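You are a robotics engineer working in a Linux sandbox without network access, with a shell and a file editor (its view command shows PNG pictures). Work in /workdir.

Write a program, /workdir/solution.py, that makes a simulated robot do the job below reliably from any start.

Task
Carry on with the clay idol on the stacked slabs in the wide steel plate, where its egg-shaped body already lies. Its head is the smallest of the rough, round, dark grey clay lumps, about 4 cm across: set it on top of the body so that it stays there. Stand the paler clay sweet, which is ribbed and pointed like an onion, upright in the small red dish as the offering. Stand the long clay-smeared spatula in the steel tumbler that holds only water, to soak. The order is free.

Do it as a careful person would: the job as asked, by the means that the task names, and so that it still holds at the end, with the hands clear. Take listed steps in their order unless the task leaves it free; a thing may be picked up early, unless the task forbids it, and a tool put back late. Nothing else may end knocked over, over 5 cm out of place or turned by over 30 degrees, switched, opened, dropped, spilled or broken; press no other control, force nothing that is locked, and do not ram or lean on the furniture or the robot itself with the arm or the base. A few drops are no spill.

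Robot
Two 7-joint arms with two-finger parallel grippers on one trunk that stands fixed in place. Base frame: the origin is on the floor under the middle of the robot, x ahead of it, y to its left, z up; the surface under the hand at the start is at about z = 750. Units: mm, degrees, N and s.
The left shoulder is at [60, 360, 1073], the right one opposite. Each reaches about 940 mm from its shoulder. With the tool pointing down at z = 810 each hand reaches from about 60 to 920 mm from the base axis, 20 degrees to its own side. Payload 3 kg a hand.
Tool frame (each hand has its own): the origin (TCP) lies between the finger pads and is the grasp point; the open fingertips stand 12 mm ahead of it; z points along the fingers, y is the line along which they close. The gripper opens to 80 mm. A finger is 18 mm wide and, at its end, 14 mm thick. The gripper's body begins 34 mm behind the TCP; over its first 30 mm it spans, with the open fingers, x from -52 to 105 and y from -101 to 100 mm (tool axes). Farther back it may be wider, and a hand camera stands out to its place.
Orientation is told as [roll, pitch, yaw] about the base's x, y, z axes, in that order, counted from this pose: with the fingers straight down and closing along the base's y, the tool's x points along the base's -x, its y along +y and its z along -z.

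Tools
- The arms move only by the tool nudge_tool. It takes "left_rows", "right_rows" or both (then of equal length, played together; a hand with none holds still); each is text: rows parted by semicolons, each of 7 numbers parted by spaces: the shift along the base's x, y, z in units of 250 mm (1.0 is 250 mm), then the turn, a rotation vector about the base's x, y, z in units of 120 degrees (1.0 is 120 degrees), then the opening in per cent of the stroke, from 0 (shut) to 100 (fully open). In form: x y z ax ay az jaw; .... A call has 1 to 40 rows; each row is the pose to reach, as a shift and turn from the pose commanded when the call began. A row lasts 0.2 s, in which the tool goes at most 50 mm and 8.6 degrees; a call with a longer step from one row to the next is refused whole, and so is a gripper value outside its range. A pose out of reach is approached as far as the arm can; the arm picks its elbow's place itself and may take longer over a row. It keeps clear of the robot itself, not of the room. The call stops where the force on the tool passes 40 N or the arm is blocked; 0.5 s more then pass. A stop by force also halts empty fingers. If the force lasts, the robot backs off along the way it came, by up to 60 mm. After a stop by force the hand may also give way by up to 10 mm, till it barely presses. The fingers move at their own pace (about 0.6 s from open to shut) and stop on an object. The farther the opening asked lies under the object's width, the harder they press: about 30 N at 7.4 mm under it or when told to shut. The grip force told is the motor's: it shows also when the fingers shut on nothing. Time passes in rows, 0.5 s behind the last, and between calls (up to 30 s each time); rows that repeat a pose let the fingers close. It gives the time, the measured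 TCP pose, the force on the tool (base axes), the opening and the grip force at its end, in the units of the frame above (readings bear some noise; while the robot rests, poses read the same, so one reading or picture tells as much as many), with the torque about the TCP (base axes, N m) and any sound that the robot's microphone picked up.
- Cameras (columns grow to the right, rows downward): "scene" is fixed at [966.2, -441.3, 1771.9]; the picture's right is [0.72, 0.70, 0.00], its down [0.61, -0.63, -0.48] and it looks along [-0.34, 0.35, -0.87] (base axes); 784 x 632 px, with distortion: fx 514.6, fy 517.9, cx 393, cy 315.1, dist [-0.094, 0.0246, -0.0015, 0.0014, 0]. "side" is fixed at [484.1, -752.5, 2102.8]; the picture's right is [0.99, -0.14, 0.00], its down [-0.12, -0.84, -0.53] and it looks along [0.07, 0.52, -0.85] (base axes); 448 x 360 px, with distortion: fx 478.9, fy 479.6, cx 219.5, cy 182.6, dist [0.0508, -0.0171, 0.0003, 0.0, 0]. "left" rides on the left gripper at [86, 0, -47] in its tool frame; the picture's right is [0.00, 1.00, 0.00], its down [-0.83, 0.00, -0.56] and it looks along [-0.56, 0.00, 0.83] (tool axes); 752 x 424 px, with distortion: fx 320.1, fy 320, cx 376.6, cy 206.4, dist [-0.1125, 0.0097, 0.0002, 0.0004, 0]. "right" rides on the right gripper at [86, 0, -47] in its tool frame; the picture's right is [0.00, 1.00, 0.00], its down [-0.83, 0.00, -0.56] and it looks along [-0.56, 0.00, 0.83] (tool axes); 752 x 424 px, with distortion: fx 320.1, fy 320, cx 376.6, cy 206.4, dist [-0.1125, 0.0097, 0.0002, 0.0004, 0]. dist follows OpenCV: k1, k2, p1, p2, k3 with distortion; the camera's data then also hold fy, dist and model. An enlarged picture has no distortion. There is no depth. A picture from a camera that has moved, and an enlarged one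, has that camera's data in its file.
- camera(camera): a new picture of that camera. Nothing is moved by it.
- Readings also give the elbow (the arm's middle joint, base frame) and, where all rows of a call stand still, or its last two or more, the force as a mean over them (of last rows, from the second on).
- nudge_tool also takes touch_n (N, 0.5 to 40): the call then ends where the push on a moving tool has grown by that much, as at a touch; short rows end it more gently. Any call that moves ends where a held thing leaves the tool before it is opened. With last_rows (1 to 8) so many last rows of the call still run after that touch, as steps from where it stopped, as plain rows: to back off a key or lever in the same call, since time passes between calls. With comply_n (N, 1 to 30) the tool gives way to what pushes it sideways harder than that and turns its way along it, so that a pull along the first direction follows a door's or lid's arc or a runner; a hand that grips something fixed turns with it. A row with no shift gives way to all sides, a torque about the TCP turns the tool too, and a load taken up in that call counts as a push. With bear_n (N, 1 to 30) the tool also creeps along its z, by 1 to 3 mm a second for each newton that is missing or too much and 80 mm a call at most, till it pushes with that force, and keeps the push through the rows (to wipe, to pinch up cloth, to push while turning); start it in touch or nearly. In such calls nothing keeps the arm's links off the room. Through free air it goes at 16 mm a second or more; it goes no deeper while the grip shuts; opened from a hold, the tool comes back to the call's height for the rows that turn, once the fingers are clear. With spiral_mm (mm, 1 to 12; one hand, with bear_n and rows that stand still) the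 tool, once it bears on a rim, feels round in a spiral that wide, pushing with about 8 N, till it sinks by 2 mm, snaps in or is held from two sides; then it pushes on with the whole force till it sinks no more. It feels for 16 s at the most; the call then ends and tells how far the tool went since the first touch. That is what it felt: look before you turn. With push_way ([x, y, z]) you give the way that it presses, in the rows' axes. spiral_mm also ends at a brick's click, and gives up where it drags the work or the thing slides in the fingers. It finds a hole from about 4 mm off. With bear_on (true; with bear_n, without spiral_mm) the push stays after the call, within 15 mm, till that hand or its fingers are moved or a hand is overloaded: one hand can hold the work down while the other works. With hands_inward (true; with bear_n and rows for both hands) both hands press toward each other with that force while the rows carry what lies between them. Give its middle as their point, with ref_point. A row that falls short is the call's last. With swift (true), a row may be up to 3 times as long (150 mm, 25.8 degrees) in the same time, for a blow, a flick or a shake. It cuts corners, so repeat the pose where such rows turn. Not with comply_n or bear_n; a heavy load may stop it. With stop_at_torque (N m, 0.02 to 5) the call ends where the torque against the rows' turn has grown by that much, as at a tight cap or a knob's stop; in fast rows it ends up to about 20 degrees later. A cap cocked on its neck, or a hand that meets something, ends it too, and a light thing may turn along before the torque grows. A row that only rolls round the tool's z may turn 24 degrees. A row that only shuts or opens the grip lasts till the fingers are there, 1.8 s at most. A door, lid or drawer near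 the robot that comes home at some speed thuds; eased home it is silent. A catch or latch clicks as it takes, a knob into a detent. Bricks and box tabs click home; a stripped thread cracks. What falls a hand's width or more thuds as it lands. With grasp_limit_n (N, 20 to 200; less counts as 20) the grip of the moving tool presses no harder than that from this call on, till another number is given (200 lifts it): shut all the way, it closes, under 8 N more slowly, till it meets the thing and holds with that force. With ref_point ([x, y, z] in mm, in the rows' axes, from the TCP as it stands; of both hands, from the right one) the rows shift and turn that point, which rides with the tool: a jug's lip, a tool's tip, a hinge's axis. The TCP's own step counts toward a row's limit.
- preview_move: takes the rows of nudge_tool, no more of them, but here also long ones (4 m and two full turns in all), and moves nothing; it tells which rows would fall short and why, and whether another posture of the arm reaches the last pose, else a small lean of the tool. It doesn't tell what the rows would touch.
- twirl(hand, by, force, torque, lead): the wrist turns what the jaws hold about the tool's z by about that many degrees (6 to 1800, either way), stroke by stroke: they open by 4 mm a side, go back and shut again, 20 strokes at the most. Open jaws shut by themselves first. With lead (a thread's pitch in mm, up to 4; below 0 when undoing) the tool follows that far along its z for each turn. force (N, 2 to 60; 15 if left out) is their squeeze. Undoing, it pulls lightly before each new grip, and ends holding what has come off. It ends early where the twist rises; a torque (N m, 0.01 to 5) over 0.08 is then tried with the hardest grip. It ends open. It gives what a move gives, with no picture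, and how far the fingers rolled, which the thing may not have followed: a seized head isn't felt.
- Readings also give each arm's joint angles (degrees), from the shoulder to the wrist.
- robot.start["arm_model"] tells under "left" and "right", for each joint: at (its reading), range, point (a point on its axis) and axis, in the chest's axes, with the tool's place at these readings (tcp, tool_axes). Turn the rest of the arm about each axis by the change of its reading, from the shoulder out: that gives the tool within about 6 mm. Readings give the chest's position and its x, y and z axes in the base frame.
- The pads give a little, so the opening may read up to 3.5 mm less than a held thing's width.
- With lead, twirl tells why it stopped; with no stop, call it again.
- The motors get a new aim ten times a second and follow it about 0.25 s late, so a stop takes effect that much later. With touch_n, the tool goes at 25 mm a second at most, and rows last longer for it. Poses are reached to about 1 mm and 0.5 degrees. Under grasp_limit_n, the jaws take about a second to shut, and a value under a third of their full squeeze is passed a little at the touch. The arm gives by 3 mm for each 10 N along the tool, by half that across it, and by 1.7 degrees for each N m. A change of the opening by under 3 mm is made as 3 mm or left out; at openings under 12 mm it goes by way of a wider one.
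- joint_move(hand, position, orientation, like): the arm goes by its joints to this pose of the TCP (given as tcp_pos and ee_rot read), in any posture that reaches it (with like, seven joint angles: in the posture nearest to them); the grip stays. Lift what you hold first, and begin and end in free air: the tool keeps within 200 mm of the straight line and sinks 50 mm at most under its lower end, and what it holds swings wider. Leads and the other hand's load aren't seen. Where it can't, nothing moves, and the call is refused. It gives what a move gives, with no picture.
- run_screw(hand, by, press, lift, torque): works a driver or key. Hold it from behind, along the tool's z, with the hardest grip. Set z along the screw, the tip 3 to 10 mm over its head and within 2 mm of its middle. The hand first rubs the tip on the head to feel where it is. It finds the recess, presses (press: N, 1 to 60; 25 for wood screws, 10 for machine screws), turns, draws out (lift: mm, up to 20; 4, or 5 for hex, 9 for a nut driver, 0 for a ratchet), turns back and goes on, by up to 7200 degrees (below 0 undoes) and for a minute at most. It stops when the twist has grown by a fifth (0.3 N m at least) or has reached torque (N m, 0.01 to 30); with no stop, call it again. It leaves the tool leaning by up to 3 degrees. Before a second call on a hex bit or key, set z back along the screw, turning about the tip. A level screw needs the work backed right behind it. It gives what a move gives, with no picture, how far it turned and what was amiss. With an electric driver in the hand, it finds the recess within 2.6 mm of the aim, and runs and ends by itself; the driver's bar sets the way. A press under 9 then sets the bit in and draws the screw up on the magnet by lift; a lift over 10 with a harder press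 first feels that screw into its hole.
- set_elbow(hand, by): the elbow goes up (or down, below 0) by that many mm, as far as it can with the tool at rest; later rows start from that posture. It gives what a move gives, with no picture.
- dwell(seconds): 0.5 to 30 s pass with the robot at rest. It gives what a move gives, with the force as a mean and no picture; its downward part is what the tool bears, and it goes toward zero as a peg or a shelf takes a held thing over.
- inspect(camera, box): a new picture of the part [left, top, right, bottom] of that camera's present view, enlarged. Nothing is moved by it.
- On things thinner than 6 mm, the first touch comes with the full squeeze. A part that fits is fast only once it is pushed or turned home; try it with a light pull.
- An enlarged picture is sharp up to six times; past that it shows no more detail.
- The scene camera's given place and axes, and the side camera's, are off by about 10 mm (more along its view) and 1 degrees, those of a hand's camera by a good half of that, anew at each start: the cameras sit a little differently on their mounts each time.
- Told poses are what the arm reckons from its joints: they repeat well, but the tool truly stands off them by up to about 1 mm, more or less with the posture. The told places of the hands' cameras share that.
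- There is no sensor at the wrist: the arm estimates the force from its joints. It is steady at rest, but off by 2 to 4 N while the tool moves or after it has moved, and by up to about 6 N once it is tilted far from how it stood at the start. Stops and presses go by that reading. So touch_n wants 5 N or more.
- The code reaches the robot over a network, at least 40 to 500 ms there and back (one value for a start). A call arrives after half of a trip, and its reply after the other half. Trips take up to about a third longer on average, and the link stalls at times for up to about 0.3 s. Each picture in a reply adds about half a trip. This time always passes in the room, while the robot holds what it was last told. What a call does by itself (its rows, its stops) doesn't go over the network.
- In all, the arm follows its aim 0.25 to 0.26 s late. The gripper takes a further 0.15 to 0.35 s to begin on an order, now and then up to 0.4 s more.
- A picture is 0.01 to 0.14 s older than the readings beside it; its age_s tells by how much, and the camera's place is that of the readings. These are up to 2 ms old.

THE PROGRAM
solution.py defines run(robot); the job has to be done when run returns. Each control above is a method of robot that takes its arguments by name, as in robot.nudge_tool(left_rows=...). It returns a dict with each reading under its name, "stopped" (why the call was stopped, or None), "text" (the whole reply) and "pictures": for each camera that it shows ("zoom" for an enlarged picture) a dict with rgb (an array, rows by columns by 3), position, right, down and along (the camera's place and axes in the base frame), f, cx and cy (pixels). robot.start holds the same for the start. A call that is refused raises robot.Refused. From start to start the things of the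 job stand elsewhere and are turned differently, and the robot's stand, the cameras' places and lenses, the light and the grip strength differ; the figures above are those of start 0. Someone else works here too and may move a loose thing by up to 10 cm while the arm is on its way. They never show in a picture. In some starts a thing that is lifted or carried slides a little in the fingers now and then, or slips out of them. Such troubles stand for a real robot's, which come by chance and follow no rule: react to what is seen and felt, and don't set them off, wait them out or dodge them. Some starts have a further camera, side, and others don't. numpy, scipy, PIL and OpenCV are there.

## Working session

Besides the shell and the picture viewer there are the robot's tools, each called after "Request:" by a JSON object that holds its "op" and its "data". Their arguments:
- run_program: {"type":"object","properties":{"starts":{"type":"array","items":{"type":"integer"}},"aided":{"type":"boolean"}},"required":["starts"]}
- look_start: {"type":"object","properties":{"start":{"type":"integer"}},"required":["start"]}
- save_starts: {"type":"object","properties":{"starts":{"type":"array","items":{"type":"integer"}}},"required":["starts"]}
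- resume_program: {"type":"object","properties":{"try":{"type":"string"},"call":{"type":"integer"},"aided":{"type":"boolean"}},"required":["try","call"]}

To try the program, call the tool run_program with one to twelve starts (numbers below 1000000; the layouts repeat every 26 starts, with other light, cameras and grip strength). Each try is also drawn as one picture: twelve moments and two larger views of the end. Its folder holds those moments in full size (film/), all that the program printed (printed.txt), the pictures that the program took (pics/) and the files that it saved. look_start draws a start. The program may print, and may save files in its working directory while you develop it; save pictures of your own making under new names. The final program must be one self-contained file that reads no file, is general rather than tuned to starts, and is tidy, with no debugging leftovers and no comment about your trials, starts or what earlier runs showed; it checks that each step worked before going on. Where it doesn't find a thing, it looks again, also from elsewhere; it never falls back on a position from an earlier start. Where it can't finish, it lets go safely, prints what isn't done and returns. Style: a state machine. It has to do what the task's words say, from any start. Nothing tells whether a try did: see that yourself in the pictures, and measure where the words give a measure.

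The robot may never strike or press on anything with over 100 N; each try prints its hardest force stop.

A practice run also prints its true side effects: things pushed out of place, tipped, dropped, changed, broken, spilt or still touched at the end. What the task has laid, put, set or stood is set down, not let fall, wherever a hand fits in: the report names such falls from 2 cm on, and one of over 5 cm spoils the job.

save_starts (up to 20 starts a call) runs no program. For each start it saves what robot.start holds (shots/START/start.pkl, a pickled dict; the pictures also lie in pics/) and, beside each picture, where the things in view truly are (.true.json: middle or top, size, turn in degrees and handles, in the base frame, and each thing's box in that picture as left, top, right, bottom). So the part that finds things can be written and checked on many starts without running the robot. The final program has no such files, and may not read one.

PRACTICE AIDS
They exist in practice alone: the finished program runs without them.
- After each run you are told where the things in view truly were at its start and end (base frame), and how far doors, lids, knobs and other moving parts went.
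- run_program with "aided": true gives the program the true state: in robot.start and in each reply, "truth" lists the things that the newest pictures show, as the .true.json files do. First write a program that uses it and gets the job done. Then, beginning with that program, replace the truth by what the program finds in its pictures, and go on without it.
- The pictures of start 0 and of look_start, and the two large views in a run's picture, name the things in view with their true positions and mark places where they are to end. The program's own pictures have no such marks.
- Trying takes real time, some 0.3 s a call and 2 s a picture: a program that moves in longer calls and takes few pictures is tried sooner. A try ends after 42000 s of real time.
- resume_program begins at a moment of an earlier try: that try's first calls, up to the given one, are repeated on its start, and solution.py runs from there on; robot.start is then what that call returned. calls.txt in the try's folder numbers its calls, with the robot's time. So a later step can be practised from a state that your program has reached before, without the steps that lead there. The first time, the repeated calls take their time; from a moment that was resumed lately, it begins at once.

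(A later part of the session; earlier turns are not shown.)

```bash
cd /workdir && sed -n 1,420p solution.py
```

```text
"""Set the head on the clay idol, stand the sweet in the red dish and the spatula in the tumbler.

A state machine (Job) surveys the table with the hand cameras and then runs three errands, each as
approach, grasp, carry, set down and verify. A step that does not work out leads to a fresh look.
Lengths are in mm, angles in degrees; joint postures are in radians.
"""
from collections import Counter
from contextlib import suppress
from itertools import product
from typing import NamedTuple

import cv2
import numpy as np
from scipy import ndimage
from scipy.optimize import minimize
from scipy.sparse.csgraph import dijkstra
from scipy.spatial.transform import Rotation

TABLE = 750.0
UP = np.array([0.0, 0.0, 1.0])
YAWS = range(-180, 180, 15)

FINGERS_DOWN = np.diag([-1.0, 1.0, -1.0])
LENS = np.array([86.0, 0.0, -47.0])      # the hand camera's nominal place in the tool frame
LENS_PITCH = 34.0                        # how far it looks in toward the fingers
PAD_EDGE = np.array([8.75, 0.0, 8.3])    # the far edge of the dark finger pads, as it sees it
PAD_THICKNESS = 9.3
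PALM = np.array([-52.0, 0.0, -34.0])     # the gripper body's front edge, opposite the camera
PARKED = np.radians([5, -30, 0, 125, 0, 80, 5])
MAST = (-166.0, 0.0, 35.0, 2000.0, 0.0)  # the robot's own mast, as a cylinder
NO_LOAD = np.zeros((0, 4))

WALL_FITTINGS = 42.0                     # sockets, plugs and leads stand out from the wall
SWING_FLOOR = TABLE + 100                # fast moves stay above all loose things
CARRY_CEILING = TABLE + 230              # a load stays below this where it can
FREE_AIR = 8.0                           # clearance at the ends of a swing
WAY_CLEAR = 22.0                         # clearance on the way
TOUCH = 8.0                              # N at which a guarded move ends


class Setback(Exception):
    """A step did not work out; the state machine looks again and goes on from there."""


class OutOfReach(Setback):
    """No camera can be brought to a place."""


# --------------------------------------------------------------------------- geometry

def unit(v):
    v = np.asarray(v, float)
    return v / np.linalg.norm(v, axis=-1, keepdims=True)


def turn(axis, degrees):
    return Rotation.from_rotvec(unit(axis) * degrees, degrees=True).as_matrix()


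def heading(degrees):
    return np.array([np.cos(np.radians(degrees)), np.sin(np.radians(degrees)), 0.0])


def bearing(v):
    return float(np.degrees(np.arctan2(v[1], v[0])))


def tilt(v):
    """Angle between a direction and the vertical."""
    return float(np.degrees(np.arccos(np.clip(unit(v)[2], -1, 1))))


def at(point, z):
    return np.array([point[0], point[1], z], float)


def apart(a, b):
    """Distance as seen from above."""
    return float(np.hypot(a[0] - b[0], a[1] - b[1]))


def ramp(value, zero, one):
    return np.clip((value - zero) / (one - zero), 0, 1)


def attitude(yaw, lean=0.0):
    """Tool axes for a yaw; a positive lean points the fingers toward the camera's side."""
    return turn(UP, yaw) @ turn([0, 1, 0], lean) @ FINGERS_DOWN


class Pose(NamedTuple):
    place: np.ndarray
    axes: np.ndarray = np.eye(3)

    def apply(self, points):
        return self.place + np.asarray(points, float) @ self.axes.T

    def __matmul__(self, inner):
        return Pose(self.apply(inner.place), self.axes @ inner.axes)

    def inverse(self):
        return Pose(-self.place @ self.axes, self.axes.T)

    def shifted(self, by):
        return Pose(self.place + by, self.axes)

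    def yawed(self, by):
        return Pose(self.place, turn(UP, by) @ self.axes)

    def backed(self, by):
        """Drawn back along its own z."""
        return self.shifted(-by * self.axes[:, 2])

    def at_height(self, z):
        return Pose(at(self.place, z), self.axes)


def stack(poses):
    return Pose(np.array([pose.place for pose in poses]), np.array([pose.axes for pose in poses]))


def between(start, end):
    """Stacked poses in small steps along straight lines from stacked starts to stacked ends."""
    twist = Rotation.from_matrix(end.axes @ start.axes.transpose(0, 2, 1)).as_rotvec()
    shift = end.place - start.place
    steps = int(max(np.linalg.norm(shift, axis=1).max() / 20,
                    np.linalg.norm(twist, axis=1).max() / 0.1)) + 1
    return [Pose(start.place + shift * s, Rotation.from_rotvec(twist * s).as_matrix() @ start.axes)
            for s in np.arange(1, steps + 1) / steps]


# --------------------------------------------------------------------------- arm and room models

def finger_balls(opening):
    """Balls (x, y, z, radius) in the tool frame that cover the fingers."""
    balls = []
    for side in (-1, 1):
        balls += [(x, side * (opening / 2 + 7), z, 7) for x in (-3, 3) for z in (5, -6)]
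        balls += [(0, side * (opening / 2 + 15), z, 11) for z in (-19, -31)]
    return np.array(balls, float)


def gripper_balls(outward):
    """The same for the gripper's body, its camera and the flange."""
    balls = [(0, y, -72, 30) for y in np.linspace(-73, 73, 5)]
    balls += [(92, 0, -60, 21), (65, 0, -80, 13), (45, 0, -95, 13),
              (0, 0, -125, 46), (0, 60 * outward, -128, 32)]
    for side in (-1, 1):
        balls += [(13 * side, y, -42, 8) for y in np.linspace(-93, 93, 11)]
        balls += [(-44, 13 * side, z, 8) for z in (-42, -68)]
        balls += [(97, 11 * side, -44, 10), (104, 11 * side, -60, 10), (75, 11 * side, -58, 10)]
    return np.array(balls, float) + [0, 0, 0, 4]


def fingertip_drop(axes):
    """How far the fingertips hang below the TCP."""
    return 12 * abs(axes[2, 2]) + 9 * abs(axes[2, 0])


def post_gap(centres, radii, post):
    """Distance of balls from an upright cylinder (x, y, radius, top, bottom)."""
    x, y, radius, top, bottom = post
    across = np.hypot(centres[..., 0] - x, centres[..., 1] - y) - radius
    return prism_gap(across, np.maximum(centres[..., 2] - top, bottom - centres[..., 2])) - radii


def prism_gap(across, along):
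    outside = np.hypot(np.maximum(across, 0), np.maximum(along, 0))
    return outside + np.minimum(np.maximum(across, along), 0)


class Chain:
    """Kinematics of one arm, for many postures at once."""

    def __init__(self, start, side):
        model = start["arm_model"][side]
        chest = np.array(start["chest position"])
        self.outward = 1 if side == "left" else -1
        self.zero = np.radians(model["at"])
        self.limits = np.radians(model["range"]) + np.radians([5, -5])
        self.limits[3] = np.radians([38, model["range"][3][1] - 2])
        self.points = np.array(model["point"]) + chest
        self.axes = unit(model["axis"])
        self.tool = Pose(np.array(model["tcp"]) + chest, np.array(model["tool_axes"]).T)
        self.shoulder = self.points[0]
        self.cross = np.array([np.cross(np.eye(3), axis) for axis in self.axes])
        self.link_of, self.link_balls = self._link_balls()

    def _link_balls(self):
        shoulder, upper, elbow, wrist = self.points[[1, 2, 3, 5]]
        fore = self.axes[4] * np.sign(self.axes[4] @ (wrist - elbow))
        inward = -self.outward * self.axes[5] * np.sign(self.axes[5][1])
        balls = [(2, shoulder + (upper - shoulder) * s, 70) for s in (0.5, 0.75)]
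        balls += [(3, elbow + self.axes[3] * s, 68) for s in (-55, 0, 55)]
        balls += [(4, wrist - fore * s, 70) for s in (340, 280, 220)]
        balls += [(4, wrist - fore * s + inward * 80, 50) for s in (160, 110, 60)]
        balls += [(4, wrist + inward * 75, 65), (5, wrist, 65)]
        balls += [(5, self.tool.backed(s).place, 58) for s in (170, 210, 250)]
        return np.array([b[0] for b in balls]), np.array([[*b[1], b[2]] for b in balls])

    def links(self, q):
        """Turn and shift of every link from where it stood at the model's readings."""
        d = (q - self.zero)[:, :, None, None]
        own = np.eye(3) + np.sin(d) * self.cross + (1 - np.cos(d)) * (self.cross @ self.cross)
        move = self.points - np.einsum("nkij,kj->nki", own, self.points)
        for k in range(1, 7):
            move[:, k] = move[:, k - 1] + np.einsum("nij,nj->ni", own[:, k - 1], move[:, k])
            own[:, k] = own[:, k - 1] @ own[:, k]
        return own, move

    def poses(self, q):
        turns, shifts = self.links(q)
        return Pose(turns[:, 6] @ self.tool.place + shifts[:, 6], turns[:, 6] @ self.tool.axes)

    def pose(self, posture):
        return Pose(*(part[0] for part in self.poses(posture[None])))

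    def balls(self, q, carried):
        """Centres and radii of the balls on the links, followed by those riding on the tool."""
        turns, shifts = self.links(q)
        arm = np.einsum("nkij,kj->nki", turns[:, self.link_of], self.link_balls[:, :3])
        tool = self.tool.apply(carried[:, :3]) @ turns[:, 6].transpose(0, 2, 1)
        centres = np.concatenate([arm + shifts[:, self.link_of], tool + shifts[:, 6:]], axis=1)
        return centres, np.r_[self.link_balls[:, 3], carried[:, 3]]

    def solve(self, q, goal, steps):
        """Least joint motion toward the poses, as the arm does it. Tells which were reached."""
        for _ in range(steps):
            turns, shifts = self.links(q)
            tcp = turns[:, 6] @ self.tool.place + shifts[:, 6]
            spin = np.einsum("nkij,kj->nki", turns, self.axes)
            pivots = np.einsum("nkij,kj->nki", turns, self.points) + shifts
            rows = np.concatenate([np.cross(spin, tcp[:, None] - pivots) / 1000, spin], axis=2)
            twist = Rotation.from_matrix(goal.axes @ (turns[:, 6] @ self.tool.axes).transpose(0, 2, 1))
            error = np.concatenate([(goal.place - tcp) / 1000, twist.as_rotvec()], axis=1)
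            gram = rows.transpose(0, 2, 1) @ rows + 1e-4 * np.eye(6)
            step = (rows @ np.linalg.solve(gram, error[:, :, None]))[:, :, 0]
            step /= np.maximum(1, np.abs(step).max(axis=1, keepdims=True) / 0.35)
            q = np.clip(q + step, *self.limits.T)
        return q, np.abs(error).max(axis=1) < 5e-4

    def seeds(self, place):
        """Postures with the elbow up, swung to either side, that face the place."""
        facing = -self.outward * bearing(place - self.shoulder)
        return np.radians([[facing - 0.75 * swing, 20, swing, 115, 0, 50, roll]
                           for swing in (-75, -45, -20, 0, 20, 45, 75) for roll in (-130, 30)])

    def play(self, q):
        """How far each joint is from its nearer limit."""
        return np.minimum(q - self.limits[:, 0], self.limits[:, 1] - q)

    def strain(self, q):
        """A cost for postures near a joint's limit or with a twisted or locked wrist."""
        near = ramp(self.play(q), np.radians(15), 0)
        locked = np.abs(np.sin(q[:, 4])) * np.exp(-(q[:, 5] / 0.45) ** 2)
        return 1.5 * (near ** 2).sum(axis=1) + 0.5 * locked + 0.3 * np.abs(q[:, 4])


class Room:
    """What the arms have to keep clear of: the side wall, known things and unknown clutter."""

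    CLUTTER_TOP = TABLE + 75

    def __init__(self):
        self.wall = np.inf
        self.edge = 0.0
        self.posts = {}
        self.clutter = None

    def put(self, name, cylinders):
        """A cylinder is x, y, radius, top and, if it does not stand on the table, bottom."""
        self.posts[name] = [(*cylinder, 0.0)[:5] for cylinder in cylinders]

    def drop(self, name):
        self.posts.pop(name, None)

    def gaps(self, centres, radii, ignore=()):
        """Each ball's distance to the nearest of the known things and the wall."""
        fittings = 4 + (WALL_FITTINGS - 4) * ramp(centres[..., 2] + radii, TABLE + 170, TABLE + 300)
        gap = self.wall - fittings - centres[..., 1] - radii
        for name, posts in self.posts.items():
            if name not in ignore:
                for post in posts:
                    gap = np.minimum(gap, post_gap(centres, radii, post))
        return gap

    def clutter_gaps(self, centres, radii):
        """The same for whatever else covers the table; its height is only a guess."""
        if self.clutter is None:
            return np.full(centres.shape[:-1], np.inf)
        grid, distance = self.clutter
        return prism_gap(grid.read(distance, centres), centres[..., 2] - self.CLUTTER_TOP) - radii


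# --------------------------------------------------------------------------- motion

class Way(NamedTuple):
    """A pose to swing to, followed by poses that are reached in straight lines."""
    cost: float
    poses: list


def alike(way, other):
    a, b = way.poses[-1], other.poses[-1]
    return np.linalg.norm(a.place - b.place) < 12 and np.abs(a.axes - b.axes).max() < 0.3


class Setting(NamedTuple):
    """What a move is planned with; None stands for how things are now."""
    opening: float = None
    load: np.ndarray = None
    beside: np.ndarray = None            # the other arm's posture
    ignore: tuple = ()                   # things that the whole hand may come close to
    target: tuple = ()                   # things that only the fingers and the load may come close to
    spare: float = 0.0                   # room (mm) and joint play (degrees) to leave unused


class Hand:
    """One arm with its gripper and camera."""

    def __init__(self, rig, side):
        self.rig, self.side, self.room = rig, side, rig.room
        self.chain = Chain(rig.reply, side)
        self.gripper = gripper_balls(self.chain.outward)
        self.other = None
        self.load = NO_LOAD
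        self.opening = min(80.0, self.width)
        self.pose = self.measured()
        self.mount = None                # the camera's shift and roll on its mount
        self.table = None                # the table's colour in its pictures

    # readings

    def read(self, name):
        return self.rig.reply[f"{self.side}_{name}"]

    @property
    def posture(self):
        return np.radians(self.read("joint angles"))

    @property
    def width(self):
        return self.read("width")

    @property
    def squeeze(self):
        return self.read("grip_force")

    def measured(self):
        axes = Rotation.from_euler("xyz", self.read("ee_rot"), degrees=True).as_matrix()
        return Pose(np.array(self.read("tcp_pos"), float), axes @ FINGERS_DOWN)

    # planning

    def carried(self, setting=Setting()):
        """The balls that ride on the tool."""
        opening = self.opening if setting.opening is None else setting.opening
        if len(self.load) and setting.opening is None:
            opening = self.width + 4
        return np.vstack([self.gripper, finger_balls(opening),
                          self.load if setting.load is None else setting.load])

    def body(self, posture=None):
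        """Centres and radii of the balls that cover the whole arm."""
        centres, radii = self.chain.balls((self.posture if posture is None else posture)[None],
                                          self.carried())
        return centres[0], radii

    def room_gaps(self, centres, radii, setting):
        """Distances from the things in the room, for balls that end with the carried ones."""
        bulky = len(radii) - len(self.carried(setting)) + len(self.gripper)
        near = setting.ignore + setting.target
        return np.hstack([self.room.gaps(centres[:, :bulky], radii[:bulky], setting.ignore),
                          self.room.gaps(centres[:, bulky:], radii[bulky:], near)])

    def clearance(self, q, setting=Setting(), floor=TABLE):
        """For each posture, how far the arm and its load are from touching anything."""
        centres, radii = self.chain.balls(q, self.carried(setting))
        gap = np.minimum(self.room_gaps(centres, radii, setting) - setting.spare,
                         centres[..., 2] - radii - floor)
        gap = np.minimum(gap, post_gap(centres, radii, MAST))
        for hand in (self, self.other):
            column = (*hand.chain.shoulder[:2], 100, hand.chain.shoulder[2] + 70, 0)
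            gap[:, 8:] = np.minimum(gap[:, 8:], post_gap(centres[:, 8:], radii[8:], column))
        for centre, radius in zip(*self.other.body(setting.beside)):
            if radius > 20:
                gap = np.minimum(gap, np.linalg.norm(centres - centre, axis=2)
                                 - radii - radius - 35 - setting.spare)
        tool = slice(len(self.chain.link_of), None)
        for k in range(7):
            reach = np.linalg.norm(centres[:, tool] - centres[:, k:k + 1], axis=2)
            gap[:, tool] = np.minimum(gap[:, tool], reach - radii[tool] - radii[k])
        return gap.min(axis=1)

    def follow(self, q, start, end, setting):
        """Predict straight tool moves: the last postures and the least clearance on the way."""
        least = np.full(len(q), np.inf)
        for step in between(start, end):
            q, reached = self.chain.solve(q, step, 4)
            reached &= self.chain.play(q).min(axis=1) >= np.radians(setting.spare)
            least = np.minimum(least, np.where(reached, self.clearance(q, setting), -np.inf))
        return q, least

    def crowding(self, ways, setting):
        """A cost for ways that end with the tool close to things; infinite where it would touch."""
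        carried = self.carried(setting)
        ends = stack([way.poses[-1] for way in ways])
        centres = carried[:, :3] @ ends.axes.transpose(0, 2, 1) + ends.place[:, None]
        gap = self.room_gaps(centres, carried[:, 3], setting).min(axis=1)
        clutter = self.room.clutter_gaps(centres, carried[:, 3]).min(axis=1)
        free = (gap >= 0) & ((centres[..., 2] - carried[:, 3]).min(axis=1) >= TABLE)
        return np.where(free, 3 * ramp(gap, 25, 0) ** 2 + 3 * ramp(clutter, 10, -30), np.inf)

    def rank(self, ways, setting=Setting()):
        """Yield the ways that are free, the best first, each with the posture for its first pose."""
        if not ways:
            return
        costs = np.array([way.cost for way in ways]) + self.crowding(ways, setting)
        order = np.argsort(costs)[:np.isfinite(costs).sum()]
        for batch in (order[k:k + 40] for k in range(0, len(order), 40)):
```

Request:
{"op": "run_program", "data": {"starts": [139,140,141,142,143,144,146,147,148,149,150,151], "aided": false}}

```text
start 139: the program ran to its end; ended at 350 s after 221 calls; force stops 0; side effects: none; picture: runs/023_start139/film.png
truly, at the start (base frame, mm): small stock lump middle [395.0, -20.0, 766.0]; clay ball middle [680.0, 56.0, 797.0]; dry clay modak middle [344.0, 276.0, 772.0], turned 13.0 degrees; red diya top [331.0, -155.0, 756.0], turned 35.0 degrees; clay spatula middle [397.0, 477.0, 765.0], turned 97.0 degrees; rinsing tumbler middle [304.0, -22.0, 799.0], turned -53.0 degrees; string lights lead middle [378.0, 585.0, 1170.0]; yellow flower bunch middle [759.0, 471.0, 1105.0], turned -90.0 degrees; string lights plug middle [300.0, 585.0, 1110.0], turned 0.0 degrees; socket switch middle [300.0, 583.0, 1022.0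], turned to 8.0 degrees (shut -8.0, open 8.0); tall vase middle [759.0, 488.0, 963.0], turned -90.0 degrees; small steel bowl middle [618.0, 348.0, 768.0], turned -90.0 degrees; newspaper sheet middle [625.0, -295.0, 750.0], its own corners [[482.0, -142.0, 750.0], [498.0, -462.0, 751.0], [768.0, -448.0, 750.0], [751.0, -128.0, 751.0]], 100% lying open; small clay slab middle [680.0, 56.0, 774.0]; large clay slab middle [682.0, 74.0, 761.0]; wide steel plate middle [671.0, 75.0, 759.0], turned -90.0 degrees
truly, at the end (base frame, mm): small stock lump middle [697.0, 52.0, 835.0]; clay ball middle [681.0, 56.0, 797.0]; dry clay modak middle [326.0, -151.0, 778.0], turned -22.0 degrees; red diya top [331.0, -155.0, 756.0], turned 35.0 degrees; clay spatula middle [287.0, -1.0, 846.0], turned -46.0 degrees; rinsing tumbler middle [304.0, -22.0, 799.0], turned -53.0 degrees; string lights lead middle [378.0, 585.0, 1170.0]; string lights plug middle [300.0, 585.0, 1110.0], turned 0.0 degrees; yellow flower bunch middle [759.0, 471.0, 1105.0], turned -90.0 degrees; socket switch middle [300.0, 583.0, 1022.0], turned to 8.0 degrees (shut -8.0, open 8.0)
truly, parts that move: socket switch turns from -8 (shut) to 8 (open) degrees: 8 at the start, 8 to 8 on the way, 8 at the end; wheel head turns from 0 (shut) to 360 (open) degrees: 0 at the start, 0 to 0 on the way, 0 at the end
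setback in grasp: the fingers did not get the head

start 140: the program ran to its end; ended at 340 s after 236 calls; force stops 0; side effects: none; picture: runs/023_start140/film.png
truly, at the start (base frame, mm): small stock lump middle [445.0, 30.0, 766.0]; clay ball middle [730.0, 106.0, 797.0]; dry clay modak middle [288.0, 193.0, 772.0], turned -47.0 degrees; red diya top [422.0, -448.0, 756.0], turned -60.0 degrees; clay spatula middle [444.0, 421.0, 765.0], turned -18.0 degrees; rinsing tumbler middle [366.0, -70.0, 799.0], turned -161.0 degrees; newspaper sheet middle [675.0, -245.0, 750.0], its own corners [[532.0, -92.0, 750.0], [548.0, -412.0, 751.0], [818.0, -398.0, 750.0], [801.0, -78.0, 751.0]], 100% lying open; yellow flower bunch middle [809.0, 521.0, 1105.0], turned -90.0 degrees; small clay slab middle [730.0, 106.0, 774.0]; string lights lead middle [428.0, 635.0, 1170.0]; large clay slab middle [732.0, 124.0, 761.0]; small steel bowl middle [668.0, 398.0, 768.0], turned -90.0 degrees; wide steel plate middle [721.0, 125.0, 759.0], turned -90.0 degrees; wheel head middle [680.0, -525.0, 815.0], turned to 0.0 degrees (shut 0.0, open 360.0)
truly, at the end (base frame, mm): small stock lump middle [732.0, 107.0, 832.0]; clay ball middle [730.0, 106.0, 796.0]; dry clay modak middle [425.0, -450.0, 778.0], turned 101.0 degrees; red diya top [422.0, -448.0, 756.0], turned -60.0 degrees; clay spatula middle [391.0, -61.0, 846.0], turned -166.0 degrees; rinsing tumbler middle [366.0, -70.0, 799.0], turned -160.0 degrees; string lights lead middle [428.0, 635.0, 1170.0]; string lights plug middle [350.0, 635.0, 1110.0], turned 0.0 degrees; socket switch middle [350.0, 633.0, 1022.0], turned to 8.0 degrees (shut -8.0, open 8.0); yellow flower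 bunch middle [809.0, 521.0, 1105.0], turned -90.0 degrees
truly, parts that move: wheel head turns from 0 (shut) to 360 (open) degrees: 0 at the start, 0 to 0 on the way, 0 at the end; left table drawer slides from 0 (shut) to 320 (open) mm: 0 at the start, 0 to 0 on the way, 0 at the end; press lid turns from 0 (shut) to 105 (open) degrees: -0 at the start, -0 to -0 on the way, -0 at the end; socket switch turns from -8 (shut) to 8 (open) degrees: 8 at the start, 8 to 8 on the way, 8 at the end
setback in approach: the sweet is not where it was
setback in grasp: stopped in row 3 (right hand): the held thing left the tool; the commanded pose is now the measured one

start 141: the program ran to its end; ended at 264 s after 182 calls; force stops 0; side effects: none; picture: runs/023_start141/film.png
truly, at the start (base frame, mm): small stock lump middle [445.0, -70.0, 766.0]; clay ball middle [730.0, 6.0, 797.0]; dry clay modak middle [352.0, 108.0, 772.0], turned -60.0 degrees; red diya top [390.0, -527.0, 756.0], turned 28.0 degrees; clay spatula middle [417.0, 299.0, 765.0], turned 141.0 degrees; rinsing tumbler middle [495.0, -137.0, 799.0], turned 87.0 degrees; small steel bowl middle [668.0, 298.0, 768.0], turned -90.0 degrees; newspaper sheet middle [675.0, -345.0, 750.0], its own corners [[532.0, -192.0, 750.0], [548.0, -512.0, 751.0], [818.0, -498.0, 750.0], [801.0, -178.0, 751.0]], 100% lying open; string lights lead middle [428.0, 535.0, 1170.0]; small clay slab middle [730.0, 6.0, 774.0]; string lights plug middle [350.0, 535.0, 1110.0], turned 0.0 degrees; wide steel plate middle [721.0, 25.0, 759.0], turned -90.0 degrees; large clay slab middle [732.0, 24.0, 761.0]; socket switch middle [350.0, 533.0, 1022.0], turned to 8.0 degrees (shut -8.0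, open 8.0); yellow flower bunch middle [809.0, 421.0, 1105.0], turned -90.0 degrees; red lamp dish middle [390.0, -527.0, 762.0], turned 28.0 degrees
truly, at the end (base frame, mm): small stock lump middle [729.0, 6.0, 832.0]; clay ball middle [730.0, 6.0, 796.0]; dry clay modak middle [387.0, -526.0, 778.0], turned -151.0 degrees; red diya top [390.0, -527.0, 756.0], turned 28.0 degrees; clay spatula middle [473.0, -153.0, 846.0], turned 31.0 degrees; rinsing tumbler middle [495.0, -137.0, 799.0], turned 87.0 degrees; string lights lead middle [428.0, 535.0, 1170.0]; string lights plug middle [350.0, 535.0, 1110.0], turned 0.0 degrees; socket switch middle [350.0, 533.0, 1022.0], turned to 8.0 degrees (shut -8.0, open 8.0); yellow flower bunch middle [809.0, 421.0, 1105.0], turned -90.0 degrees
truly, parts that move: socket switch turns from -8 (shut) to 8 (open) degrees: 8 at the start, 8 to 8 on the way, 8 at the end; wheel head turns from 0 (shut) to 360 (open) degrees: 0 at the start, 0 to 0 on the way, 0 at the end; press lid turns from 0 (shut) to 105 (open) degrees: -0 at the start, -0 to -0 on the way, -0 at the end

start 142: the program ran to its end; ended at 286 s after 176 calls; force stops 0; side effects: none; picture: runs/023_start142/film.png
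truly, at the start (base frame, mm): small stock lump middle [445.0, -70.0, 766.0]; clay ball middle [730.0, 6.0, 797.0]; dry clay modak middle [284.0, -116.0, 772.0], turned 19.0 degrees; red diya top [466.0, -318.0, 756.0], turned 56.0 degrees; clay spatula middle [469.0, 200.0, 765.0], turned -110.0 degrees; rinsing tumbler middle [382.0, 21.0, 799.0], turned 2.0 degrees; yellow flower bunch middle [809.0, 421.0, 1105.0], turned -90.0 degrees; string lights lead middle [428.0, 535.0, 1170.0]; string lights plug middle [350.0, 535.0, 1110.0], turned 0.0 degrees; red lamp dish middle [466.0, -318.0, 762.0], turned 56.0 degrees; tall vase middle [809.0, 438.0, 963.0], turned -90.0 degrees; small steel bowl middle [668.0, 298.0, 768.0], turned -90.0 degrees; newspaper sheet middle [675.0, -345.0, 750.0], its own corners [[532.0, -192.0, 750.0], [548.0, -512.0, 751.0], [818.0, -498.0, 750.0], [801.0, -178.0, 751.0]], 100% lying open; socket switch middle [350.0, 533.0, 1022.0], turned to 8.0 degrees (shut -8.0, open 8.0)
truly, at the end (base frame, mm): small stock lump middle [732.0, 7.0, 831.0]; clay ball middle [730.0, 6.0, 796.0]; dry clay modak middle [464.0, -318.0, 778.0], turned -7.0 degrees; red diya top [466.0, -318.0, 756.0], turned 56.0 degrees; clay spatula middle [408.0, 22.0, 846.0], turned -178.0 degrees; rinsing tumbler middle [382.0, 21.0, 799.0], turned 2.0 degrees; string lights lead middle [428.0, 535.0, 1170.0]; string lights plug middle [350.0, 535.0, 1110.0], turned 0.0 degrees; socket switch middle [350.0, 533.0, 1022.0], turned to 8.0 degrees (shut -8.0, open 8.0); yellow flower bunch middle [809.0, 421.0, 1105.0], turned -90.0 degrees
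truly, parts that move: socket switch turns from -8 (shut) to 8 (open) degrees: 8 at the start, 8 to 8 on the way, 8 at the end; wheel head turns from 0 (shut) to 360 (open) degrees: 0 at the start, 0 to 0 on the way, 0 at the end; left table drawer slides from 0 (shut) to 320 (open) mm: 0 at the start, 0 to 0 on the way, 0 at the end

start 143: the program ran to its end; ended at 350 s after 185 calls; force stops 0; side effects: none; picture: runs/023_start143/film.png
truly, at the start (base frame, mm): small stock lump middle [445.0, -70.0, 766.0]; clay ball middle [730.0, 6.0, 797.0]; dry clay modak middle [367.0, 284.0, 772.0], turned 110.0 degrees; red diya top [421.0, -417.0, 756.0], turned -3.0 degrees; clay spatula middle [473.0, 278.0, 765.0], turned 104.0 degrees; rinsing tumbler middle [416.0, -176.0, 799.0], turned -112.0 degrees; yellow flower bunch middle [809.0, 421.0, 1105.0], turned -90.0 degrees; tall vase middle [809.0, 438.0, 963.0], turned -90.0 degrees; small steel bowl middle [668.0, 298.0, 768.0], turned -90.0 degrees; string lights lead middle [428.0, 535.0, 1170.0]; string lights plug middle [350.0, 535.0, 1110.0], turned 0.0 degrees; socket switch middle [350.0, 533.0, 1022.0], turned to 8.0 degrees (shut -8.0, open 8.0); newspaper sheet middle [675.0, -345.0, 750.0], its own corners [[532.0, -192.0, 750.0], [548.0, -512.0, 751.0], [818.0, -498.0, 750.0], [801.0, -178.0, 751.0]], 100% lying open; clay scrap middle [868.0, 259.0, 757.0]; small clay slab middle [730.0, 6.0, 774.0]; red lamp dish middle [421.0, -417.0, 762.0], turned -3.0 degrees
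truly, at the end (base frame, mm): small stock lump middle [731.0, 4.0, 832.0]; clay ball middle [730.0, 6.0, 796.0]; dry clay modak middle [421.0, -415.0, 778.0], turned 36.0 degrees; red diya top [421.0, -417.0, 756.0], turned -3.0 degrees; clay spatula middle [389.0, -173.0, 846.0], turned 2.0 degrees; rinsing tumbler middle [416.0, -176.0, 799.0], turned -112.0 degrees; string lights lead middle [428.0, 535.0, 1170.0]; string lights plug middle [350.0, 535.0, 1110.0], turned 0.0 degrees; socket switch middle [350.0, 533.0, 1022.0], turned to 8.0 degrees (shut -8.0, open 8.0); yellow flower bunch middle [809.0, 421.0, 1105.0], turned -90.0 degrees
truly, parts that move: socket switch turns from -8 (shut) to 8 (open) degrees: 8 at the start, 8 to 8 on the way, 8 at the end; left table drawer slides from 0 (shut) to 320 (open) mm: 0 at the start, 0 to 0 on the way, 0 at the end; wheel head turns from 0 (shut) to 360 (open) degrees: 0 at the start, 0 to 0 on the way, 0 at the end

start 144: the program ran to its end; ended at 354 s after 214 calls; force stops 0; side effects: none; picture: runs/023_start144/film.png
truly, at the start (base frame, mm): small stock lump middle [445.0, -70.0, 766.0]; clay ball middle [730.0, 6.0, 797.0]; dry clay modak middle [344.0, 196.0, 772.0], turned -102.0 degrees; red diya top [481.0, -379.0, 756.0], turned 28.0 degrees; clay spatula middle [490.0, 309.0, 765.0], turned -179.0 degrees; rinsing tumbler middle [452.0, -232.0, 799.0], turned 169.0 degrees; yellow flower bunch middle [809.0, 421.0, 1105.0], turned -90.0 degrees; string lights lead middle [428.0, 535.0, 1170.0]; tall vase middle [809.0, 438.0, 963.0], turned -90.0 degrees; string lights plug middle [350.0, 535.0, 1110.0], turned 0.0 degrees; small steel bowl middle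 [668.0, 298.0, 768.0], turned -90.0 degrees; red lamp dish middle [481.0, -379.0, 762.0], turned 28.0 degrees
truly, at the end (base frame, mm): small stock lump middle [728.0, 8.0, 833.0]; clay ball middle [730.0, 6.0, 796.0]; dry clay modak middle [480.0, -377.0, 778.0], turned 150.0 degrees; red diya top [481.0, -379.0, 756.0], turned 28.0 degrees; clay spatula middle [431.0, -248.0, 846.0], turned 29.0 degrees; rinsing tumbler middle [452.0, -232.0, 799.0], turned 169.0 degrees; string lights lead middle [428.0, 535.0, 1170.0]; string lights plug middle [350.0, 535.0, 1110.0], turned 0.0 degrees; socket switch middle [350.0, 533.0, 1022.0], turned to 8.0 degrees (shut -8.0, open 8.0); yellow flower bunch middle [809.0, 421.0, 1105.0], turned -90.0 degrees
truly, parts that move: wheel head turns from 0 (shut) to 360 (open) degrees: 0 at the start, 0 to 0 on the way, 0 at the end; socket switch turns from -8 (shut) to 8 (open) degrees: 8 at the start, 8 to 8 on the way, 8 at the end
setback in approach: the sweet is not where it was

start 146: the program ran to its end; ended at 334 s after 218 calls; force stops 0; side effects: none; picture: runs/023_start146/film.png
truly, at the start (base frame, mm): small stock lump middle [395.0, -20.0, 766.0]; clay ball middle [680.0, 56.0, 797.0]; dry clay modak middle [367.0, 206.0, 772.0], turned 121.0 degrees; red diya top [393.0, -407.0, 756.0], turned 48.0 degrees; clay spatula middle [300.0, 484.0, 765.0], turned -49.0 degrees; rinsing tumbler middle [273.0, -13.0, 799.0], turned 88.0 degrees; string lights lead middle [378.0, 585.0, 1170.0]; yellow flower bunch middle [759.0, 471.0, 1105.0], turned -90.0 degrees; small steel bowl middle [618.0, 348.0, 768.0], turned -90.0 degrees; string lights plug middle [300.0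, 585.0, 1110.0], turned 0.0 degrees; socket switch middle [300.0, 583.0, 1022.0], turned to 8.0 degrees (shut -8.0, open 8.0); newspaper sheet middle [625.0, -295.0, 750.0], its own corners [[482.0, -142.0, 750.0], [499.0, -462.0, 751.0], [768.0, -448.0, 750.0], [751.0, -128.0, 751.0]], 100% lying open; tall vase middle [759.0, 488.0, 963.0], turned -90.0 degrees; small clay slab middle [680.0, 56.0, 774.0]; wide steel plate middle [671.0, 76.0, 759.0], turned -90.0 degrees; large clay slab middle [682.0, 74.0, 761.0]
truly, at the end (base frame, mm): small stock lump middle [681.0, 54.0, 833.0]; clay ball middle [680.0, 56.0, 796.0]; dry clay modak middle [391.0, -407.0, 778.0], turned 45.0 degrees; red diya top [393.0, -407.0, 756.0], turned 48.0 degrees; clay spatula middle [247.0, -6.0, 845.0], turned -14.0 degrees; rinsing tumbler middle [273.0, -13.0, 799.0], turned 88.0 degrees; string lights lead middle [378.0, 585.0, 1170.0]; string lights plug middle [300.0, 585.0, 1110.0], turned 0.0 degrees; yellow flower bunch middle [759.0, 471.0, 1105.0], turned -90.0 degrees; socket switch middle [300.0, 583.0, 1022.0], turned to 8.0 degrees (shut -8.0, open 8.0)
truly, parts that move: socket switch turns from -8 (shut) to 8 (open) degrees: 8 at the start, 8 to 8 on the way, 8 at the end; wheel head turns from 0 (shut) to 360 (open) degrees: 0 at the start, 0 to 0 on the way, 0 at the end; press lid turns from 0 (shut) to 105 (open) degrees: -0 at the start, -0 to -0 on the way, -0 at the end

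start 147: the program ran to its end; ended at 260 s after 175 calls; force stops 0; side effects: none; picture: runs/023_start147/film.png
truly, at the start (base frame, mm): small stock lump middle [445.0, 30.0, 766.0]; clay ball middle [730.0, 106.0, 797.0]; dry clay modak middle [429.0, 112.0, 772.0], turned 75.0 degrees; red diya top [312.0, -290.0, 756.0], turned -75.0 degrees; clay spatula middle [491.0, 415.0, 765.0], turned -102.0 degrees; rinsing tumbler middle [342.0, 72.0, 799.0], turned 28.0 degrees; string lights lead middle [428.0, 635.0, 1170.0]; string lights plug middle [350.0, 635.0, 1110.0], turned 0.0 degrees; newspaper sheet middle [675.0, -245.0, 750.0], its own corners [[532.0, -92.0, 750.0], [548.0, -412.0, 751.0], [818.0, -398.0, 750.0], [801.0, -78.0, 751.0]], 100% lying open; yellow flower bunch middle [809.0, 521.0, 1105.0], turned -90.0 degrees; socket switch middle [350.0, 633.0, 1022.0], turned to 8.0 degrees (shut -8.0, open 8.0); small clay slab middle [730.0, 106.0, 774.0]; small steel bowl middle [668.0, 398.0, 768.0], turned -90.0 degrees; large clay slab middle [732.0, 124.0, 761.0]; wide steel plate middle [721.0, 125.0, 759.0], turned -90.0 degrees; tall vase middle [809.0, 538.0, 963.0], turned -90.0 degrees
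truly, at the end (base frame, mm): small stock lump middle [729.0, 108.0, 832.0]; clay ball middle [730.0, 106.0, 796.0]; dry clay modak middle [312.0, -292.0, 778.0], turned 17.0 degrees; red diya top [312.0, -290.0, 756.0], turned -75.0 degrees; clay spatula middle [324.0, 93.0, 845.0], turned -50.0 degrees; rinsing tumbler middle [341.0, 73.0, 799.0], turned 27.0 degrees; string lights lead middle [428.0, 635.0, 1170.0]; string lights plug middle [350.0, 635.0, 1110.0], turned 0.0 degrees; socket switch middle [350.0, 633.0, 1022.0], turned to 8.0 degrees (shut -8.0, open 8.0); yellow flower bunch middle [809.0, 521.0, 1105.0], turned -90.0 degrees
truly, parts that move: socket switch turns from -8 (shut) to 8 (open) degrees: 8 at the start, 8 to 8 on the way, 8 at the end; left table drawer slides from 0 (shut) to 320 (open) mm: 0 at the start, 0 to 0 on the way, 0 at the end; wheel head turns from 0 (shut) to 360 (open) degrees: 0 at the start, 0 to 0 on the way, 0 at the end; right table drawer slides from 0 (shut) to 320 (open) mm: 0 at the start, 0 to 0 on the way, 0 at the end

start 148: the program ran to its end; ended at 309 s after 192 calls; force stops 0; side effects: none; picture: runs/023_start148/film.png
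truly, at the start (base frame, mm): small stock lump middle [445.0, -70.0, 766.0]; clay ball middle [730.0, 6.0, 797.0]; dry clay modak middle [325.0, 224.0, 772.0], turned 23.0 degrees; red diya top [449.0, -487.0, 756.0], turned -20.0 degrees; clay spatula middle [454.0, 339.0, 765.0], turned 49.0 degrees; rinsing tumbler middle [431.0, -2.0, 799.0], turned 21.0 degrees; string lights lead middle [428.0, 535.0, 1170.0]; yellow flower bunch middle [809.0, 421.0, 1105.0], turned -90.0 degrees; string lights plug middle [350.0, 535.0, 1110.0], turned 0.0 degrees; tall vase middle [809.0, 438.0, 963.0], turned -90.0 degrees; small steel bowl middle [668.0, 298.0, 768.0], turned -90.0 degrees; newspaper sheet middle [675.0, -345.0, 750.0], its own corners [[532.0, -192.0, 750.0], [549.0, -512.0, 751.0], [818.0, -498.0, 750.0], [801.0, -178.0, 751.0]], 100% lying open; red lamp dish middle [449.0, -487.0, 762.0], turned -20.0 degrees
truly, at the end (base frame, mm): small stock lump middle [728.0, 10.0, 833.0]; clay ball middle [730.0, 6.0, 796.0]; dry clay modak middle [447.0, -486.0, 778.0], turned -66.0 degrees; red diya top [449.0, -487.0, 756.0], turned -20.0 degrees; clay spatula middle [408.0, 12.0, 846.0], turned -33.0 degrees; rinsing tumbler middle [431.0, -2.0, 799.0], turned 21.0 degrees; string lights lead middle [428.0, 535.0, 1170.0]; socket switch middle [350.0, 533.0, 1022.0], turned to 8.0 degrees (shut -8.0, open 8.0); yellow flower bunch middle [809.0, 421.0, 1105.0], turned -90.0 degrees
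truly, parts that move: wheel head turns from 0 (shut) to 360 (open) degrees: 0 at the start, 0 to 0 on the way, 0 at the end; socket switch turns from -8 (shut) to 8 (open) degrees: 8 at the start, 8 to 8 on the way, 8 at the end; press lid turns from 0 (shut) to 105 (open) degrees: -0 at the start, -0 to -0 on the way, -0 at the end

start 149: the program ran to its end; ended at 306 s after 190 calls; force stops 0; side effects: none; picture: runs/023_start149/film.png
truly, at the start (base frame, mm): small stock lump middle [445.0, -70.0, 766.0]; clay ball middle [730.0, 6.0, 797.0]; dry clay modak middle [464.0, 78.0, 772.0], turned -85.0 degrees; red diya top [407.0, -480.0, 756.0], turned 35.0 degrees; clay spatula middle [471.0, 301.0, 765.0], turned -76.0 degrees; rinsing tumbler middle [354.0, -26.0, 799.0], turned 147.0 degrees; string lights lead middle [428.0, 535.0, 1170.0]; yellow flower bunch middle [809.0, 421.0, 1105.0], turned -90.0 degrees; small steel bowl middle [668.0, 298.0, 768.0], turned -90.0 degrees; socket switch middle [350.0, 533.0, 1022.0], turned to 8.0 degrees (shut -8.0, open 8.0); tall vase middle [809.0, 438.0, 963.0], turned -90.0 degrees; small clay slab middle [730.0, 6.0, 774.0]; wide steel plate middle [721.0, 25.0, 759.0], turned -90.0 degrees; large clay slab middle [732.0, 24.0, 761.0]; newspaper sheet middle [675.0, -345.0, 750.0], its own corners [[532.0, -192.0, 750.0], [548.0, -512.0, 751.0], [818.0, -498.0, 750.0], [801.0, -178.0, 751.0]], 100% lying open
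truly, at the end (base frame, mm): small stock lump middle [728.0, 10.0, 832.0]; clay ball middle [730.0, 6.0, 796.0]; dry clay modak middle [406.0, -478.0, 778.0], turned -143.0 degrees; red diya top [407.0, -480.0, 756.0], turned 35.0 degrees; clay spatula middle [329.0, -34.0, 845.0], turned 15.0 degrees; rinsing tumbler middle [354.0, -26.0, 799.0], turned 147.0 degrees; string lights lead middle [428.0, 535.0, 1170.0]; string lights plug middle [350.0, 535.0, 1110.0], turned 0.0 degrees; socket switch middle [350.0, 533.0, 1022.0], turned to 8.0 degrees (shut -8.0, open 8.0); yellow flower bunch middle [809.0, 421.0, 1105.0], turned -90.0 degrees
truly, parts that move: socket switch turns from -8 (shut) to 8 (open) degrees: 8 at the start, 8 to 8 on the way, 8 at the end; wheel head turns from 0 (shut) to 360 (open) degrees: 0 at the start, 0 to 0 on the way, 0 at the end; press lid turns from 0 (shut) to 105 (open) degrees: -0 at the start, -0 to -0 on the way, -0 at the end

start 150: the program ran to its end; ended at 363 s after 218 calls; force stops 0; side effects: none; picture: runs/023_start150/film.png
truly, at the start (base frame, mm): small stock lump middle [445.0, -70.0, 766.0]; clay ball middle [730.0, 6.0, 797.0]; dry clay modak middle [497.0, 246.0, 772.0], turned -52.0 degrees; red diya top [397.0, -313.0, 756.0], turned 28.0 degrees; clay spatula middle [337.0, 236.0, 765.0], turned 169.0 degrees; rinsing tumbler middle [460.0, 3.0, 799.0], turned -112.0 degrees; yellow flower bunch middle [809.0, 421.0, 1105.0], turned -90.0 degrees; tall vase middle [809.0, 438.0, 963.0], turned -90.0 degrees; small steel bowl middle [668.0, 298.0, 768.0], turned -90.0 degrees; string lights lead middle [428.0, 535.0, 1170.0]; string lights plug middle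 [350.0, 535.0, 1110.0], turned 0.0 degrees; socket switch middle [350.0, 533.0, 1022.0], turned to 8.0 degrees (shut -8.0, open 8.0); newspaper sheet middle [675.0, -345.0, 750.0], its own corners [[532.0, -192.0, 750.0], [548.0, -512.0, 751.0], [818.0, -498.0, 750.0], [801.0, -178.0, 751.0]], 100% lying open; clay scrap middle [868.0, 259.0, 757.0]; red lamp dish middle [397.0, -313.0, 762.0], turned 28.0 degrees; large clay slab middle [732.0, 24.0, 761.0]
truly, at the end (base frame, mm): small stock lump middle [728.0, 11.0, 834.0]; clay ball middle [730.0, 6.0, 796.0]; dry clay modak middle [394.0, -315.0, 778.0], turned -97.0 degrees; red diya top [397.0, -313.0, 756.0], turned 28.0 degrees; clay spatula middle [433.0, 5.0, 846.0], turned 2.0 degrees; rinsing tumbler middle [460.0, 3.0, 799.0], turned -112.0 degrees; string lights lead middle [428.0, 535.0, 1170.0]; string lights plug middle [350.0, 535.0, 1110.0], turned 0.0 degrees; socket switch middle [350.0, 533.0, 1022.0], turned to 8.0 degrees (shut -8.0, open 8.0); yellow flower bunch middle [809.0, 421.0, 1105.0], turned -90.0 degrees
truly, parts that move: socket switch turns from -8 (shut) to 8 (open) degrees: 8 at the start, 8 to 8 on the way, 8 at the end; left table drawer slides from 0 (shut) to 320 (open) mm: 0 at the start, 0 to 0 on the way, 0 at the end; wheel head turns from 0 (shut) to 360 (open) degrees: 0 at the start, 0 to 0 on the way, 0 at the end
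setback in grasp: the fingers did not get the head

start 151: the program ran to its end; ended at 437 s after 237 calls; force stops 0; side effects: none; picture: runs/023_start151/film.png
truly, at the start (base frame, mm): small stock lump middle [445.0, -70.0, 766.0]; clay ball middle [730.0, 6.0, 797.0]; dry clay modak middle [307.0, 186.0, 772.0], turned 166.0 degrees; red diya top [391.0, -183.0, 756.0], turned -78.0 degrees; clay spatula middle [354.0, 365.0, 765.0], turned -155.0 degrees; rinsing tumbler middle [379.0, -68.0, 799.0], turned -69.0 degrees; yellow flower bunch middle [809.0, 421.0, 1105.0], turned -90.0 degrees; string lights lead middle [428.0, 535.0, 1170.0]; tall vase middle [809.0, 438.0, 963.0], turned -90.0 degrees; string lights plug middle [350.0, 535.0, 1110.0], turned 0.0 degrees; small steel bowl middle [668.0, 298.0, 768.0], turned -90.0 degrees; socket switch middle [350.0, 533.0, 1022.0], turned to 8.0 degrees (shut -8.0, open 8.0); newspaper sheet middle [675.0, -345.0, 750.0], its own corners [[532.0, -192.0, 750.0], [548.0, -512.0, 751.0], [818.0, -498.0, 750.0], [801.0, -178.0, 751.0]], 100% lying open; red lamp dish middle [391.0, -183.0, 762.0], turned -78.0 degrees; small clay slab middle [730.0, 6.0, 774.0]; clay scrap middle [868.0, 259.0, 757.0]
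truly, at the end (base frame, mm): small stock lump middle [730.0, 10.0, 832.0]; clay ball middle [730.0, 6.0, 796.0]; dry clay modak middle [391.0, -185.0, 778.0], turned 169.0 degrees; red diya top [391.0, -183.0, 756.0], turned -77.0 degrees; clay spatula middle [357.0, -82.0, 846.0], turned 26.0 degrees; rinsing tumbler middle [379.0, -68.0, 799.0], turned -69.0 degrees; string lights lead middle [428.0, 535.0, 1170.0]; string lights plug middle [350.0, 535.0, 1110.0], turned 0.0 degrees; socket switch middle [350.0, 533.0, 1022.0], turned to 8.0 degrees (shut -8.0, open 8.0); yellow flower bunch middle [809.0, 421.0, 1105.0], turned -90.0 degrees
truly, parts that move: socket switch turns from -8 (shut) to 8 (open) degrees: 8 at the start, 8 to 8 on the way, 8 at the end; wheel head turns from 0 (shut) to 360 (open) degrees: 0 at the start, 0 to 0 on the way, 0 at the end; left table drawer slides from 0 (shut) to 320 (open) mm: 0 at the start, 0 to 0 on the way, 0 at the end
setback in approach: the sweet is not where it was
setback in approach: the way to the spatula is not free
```

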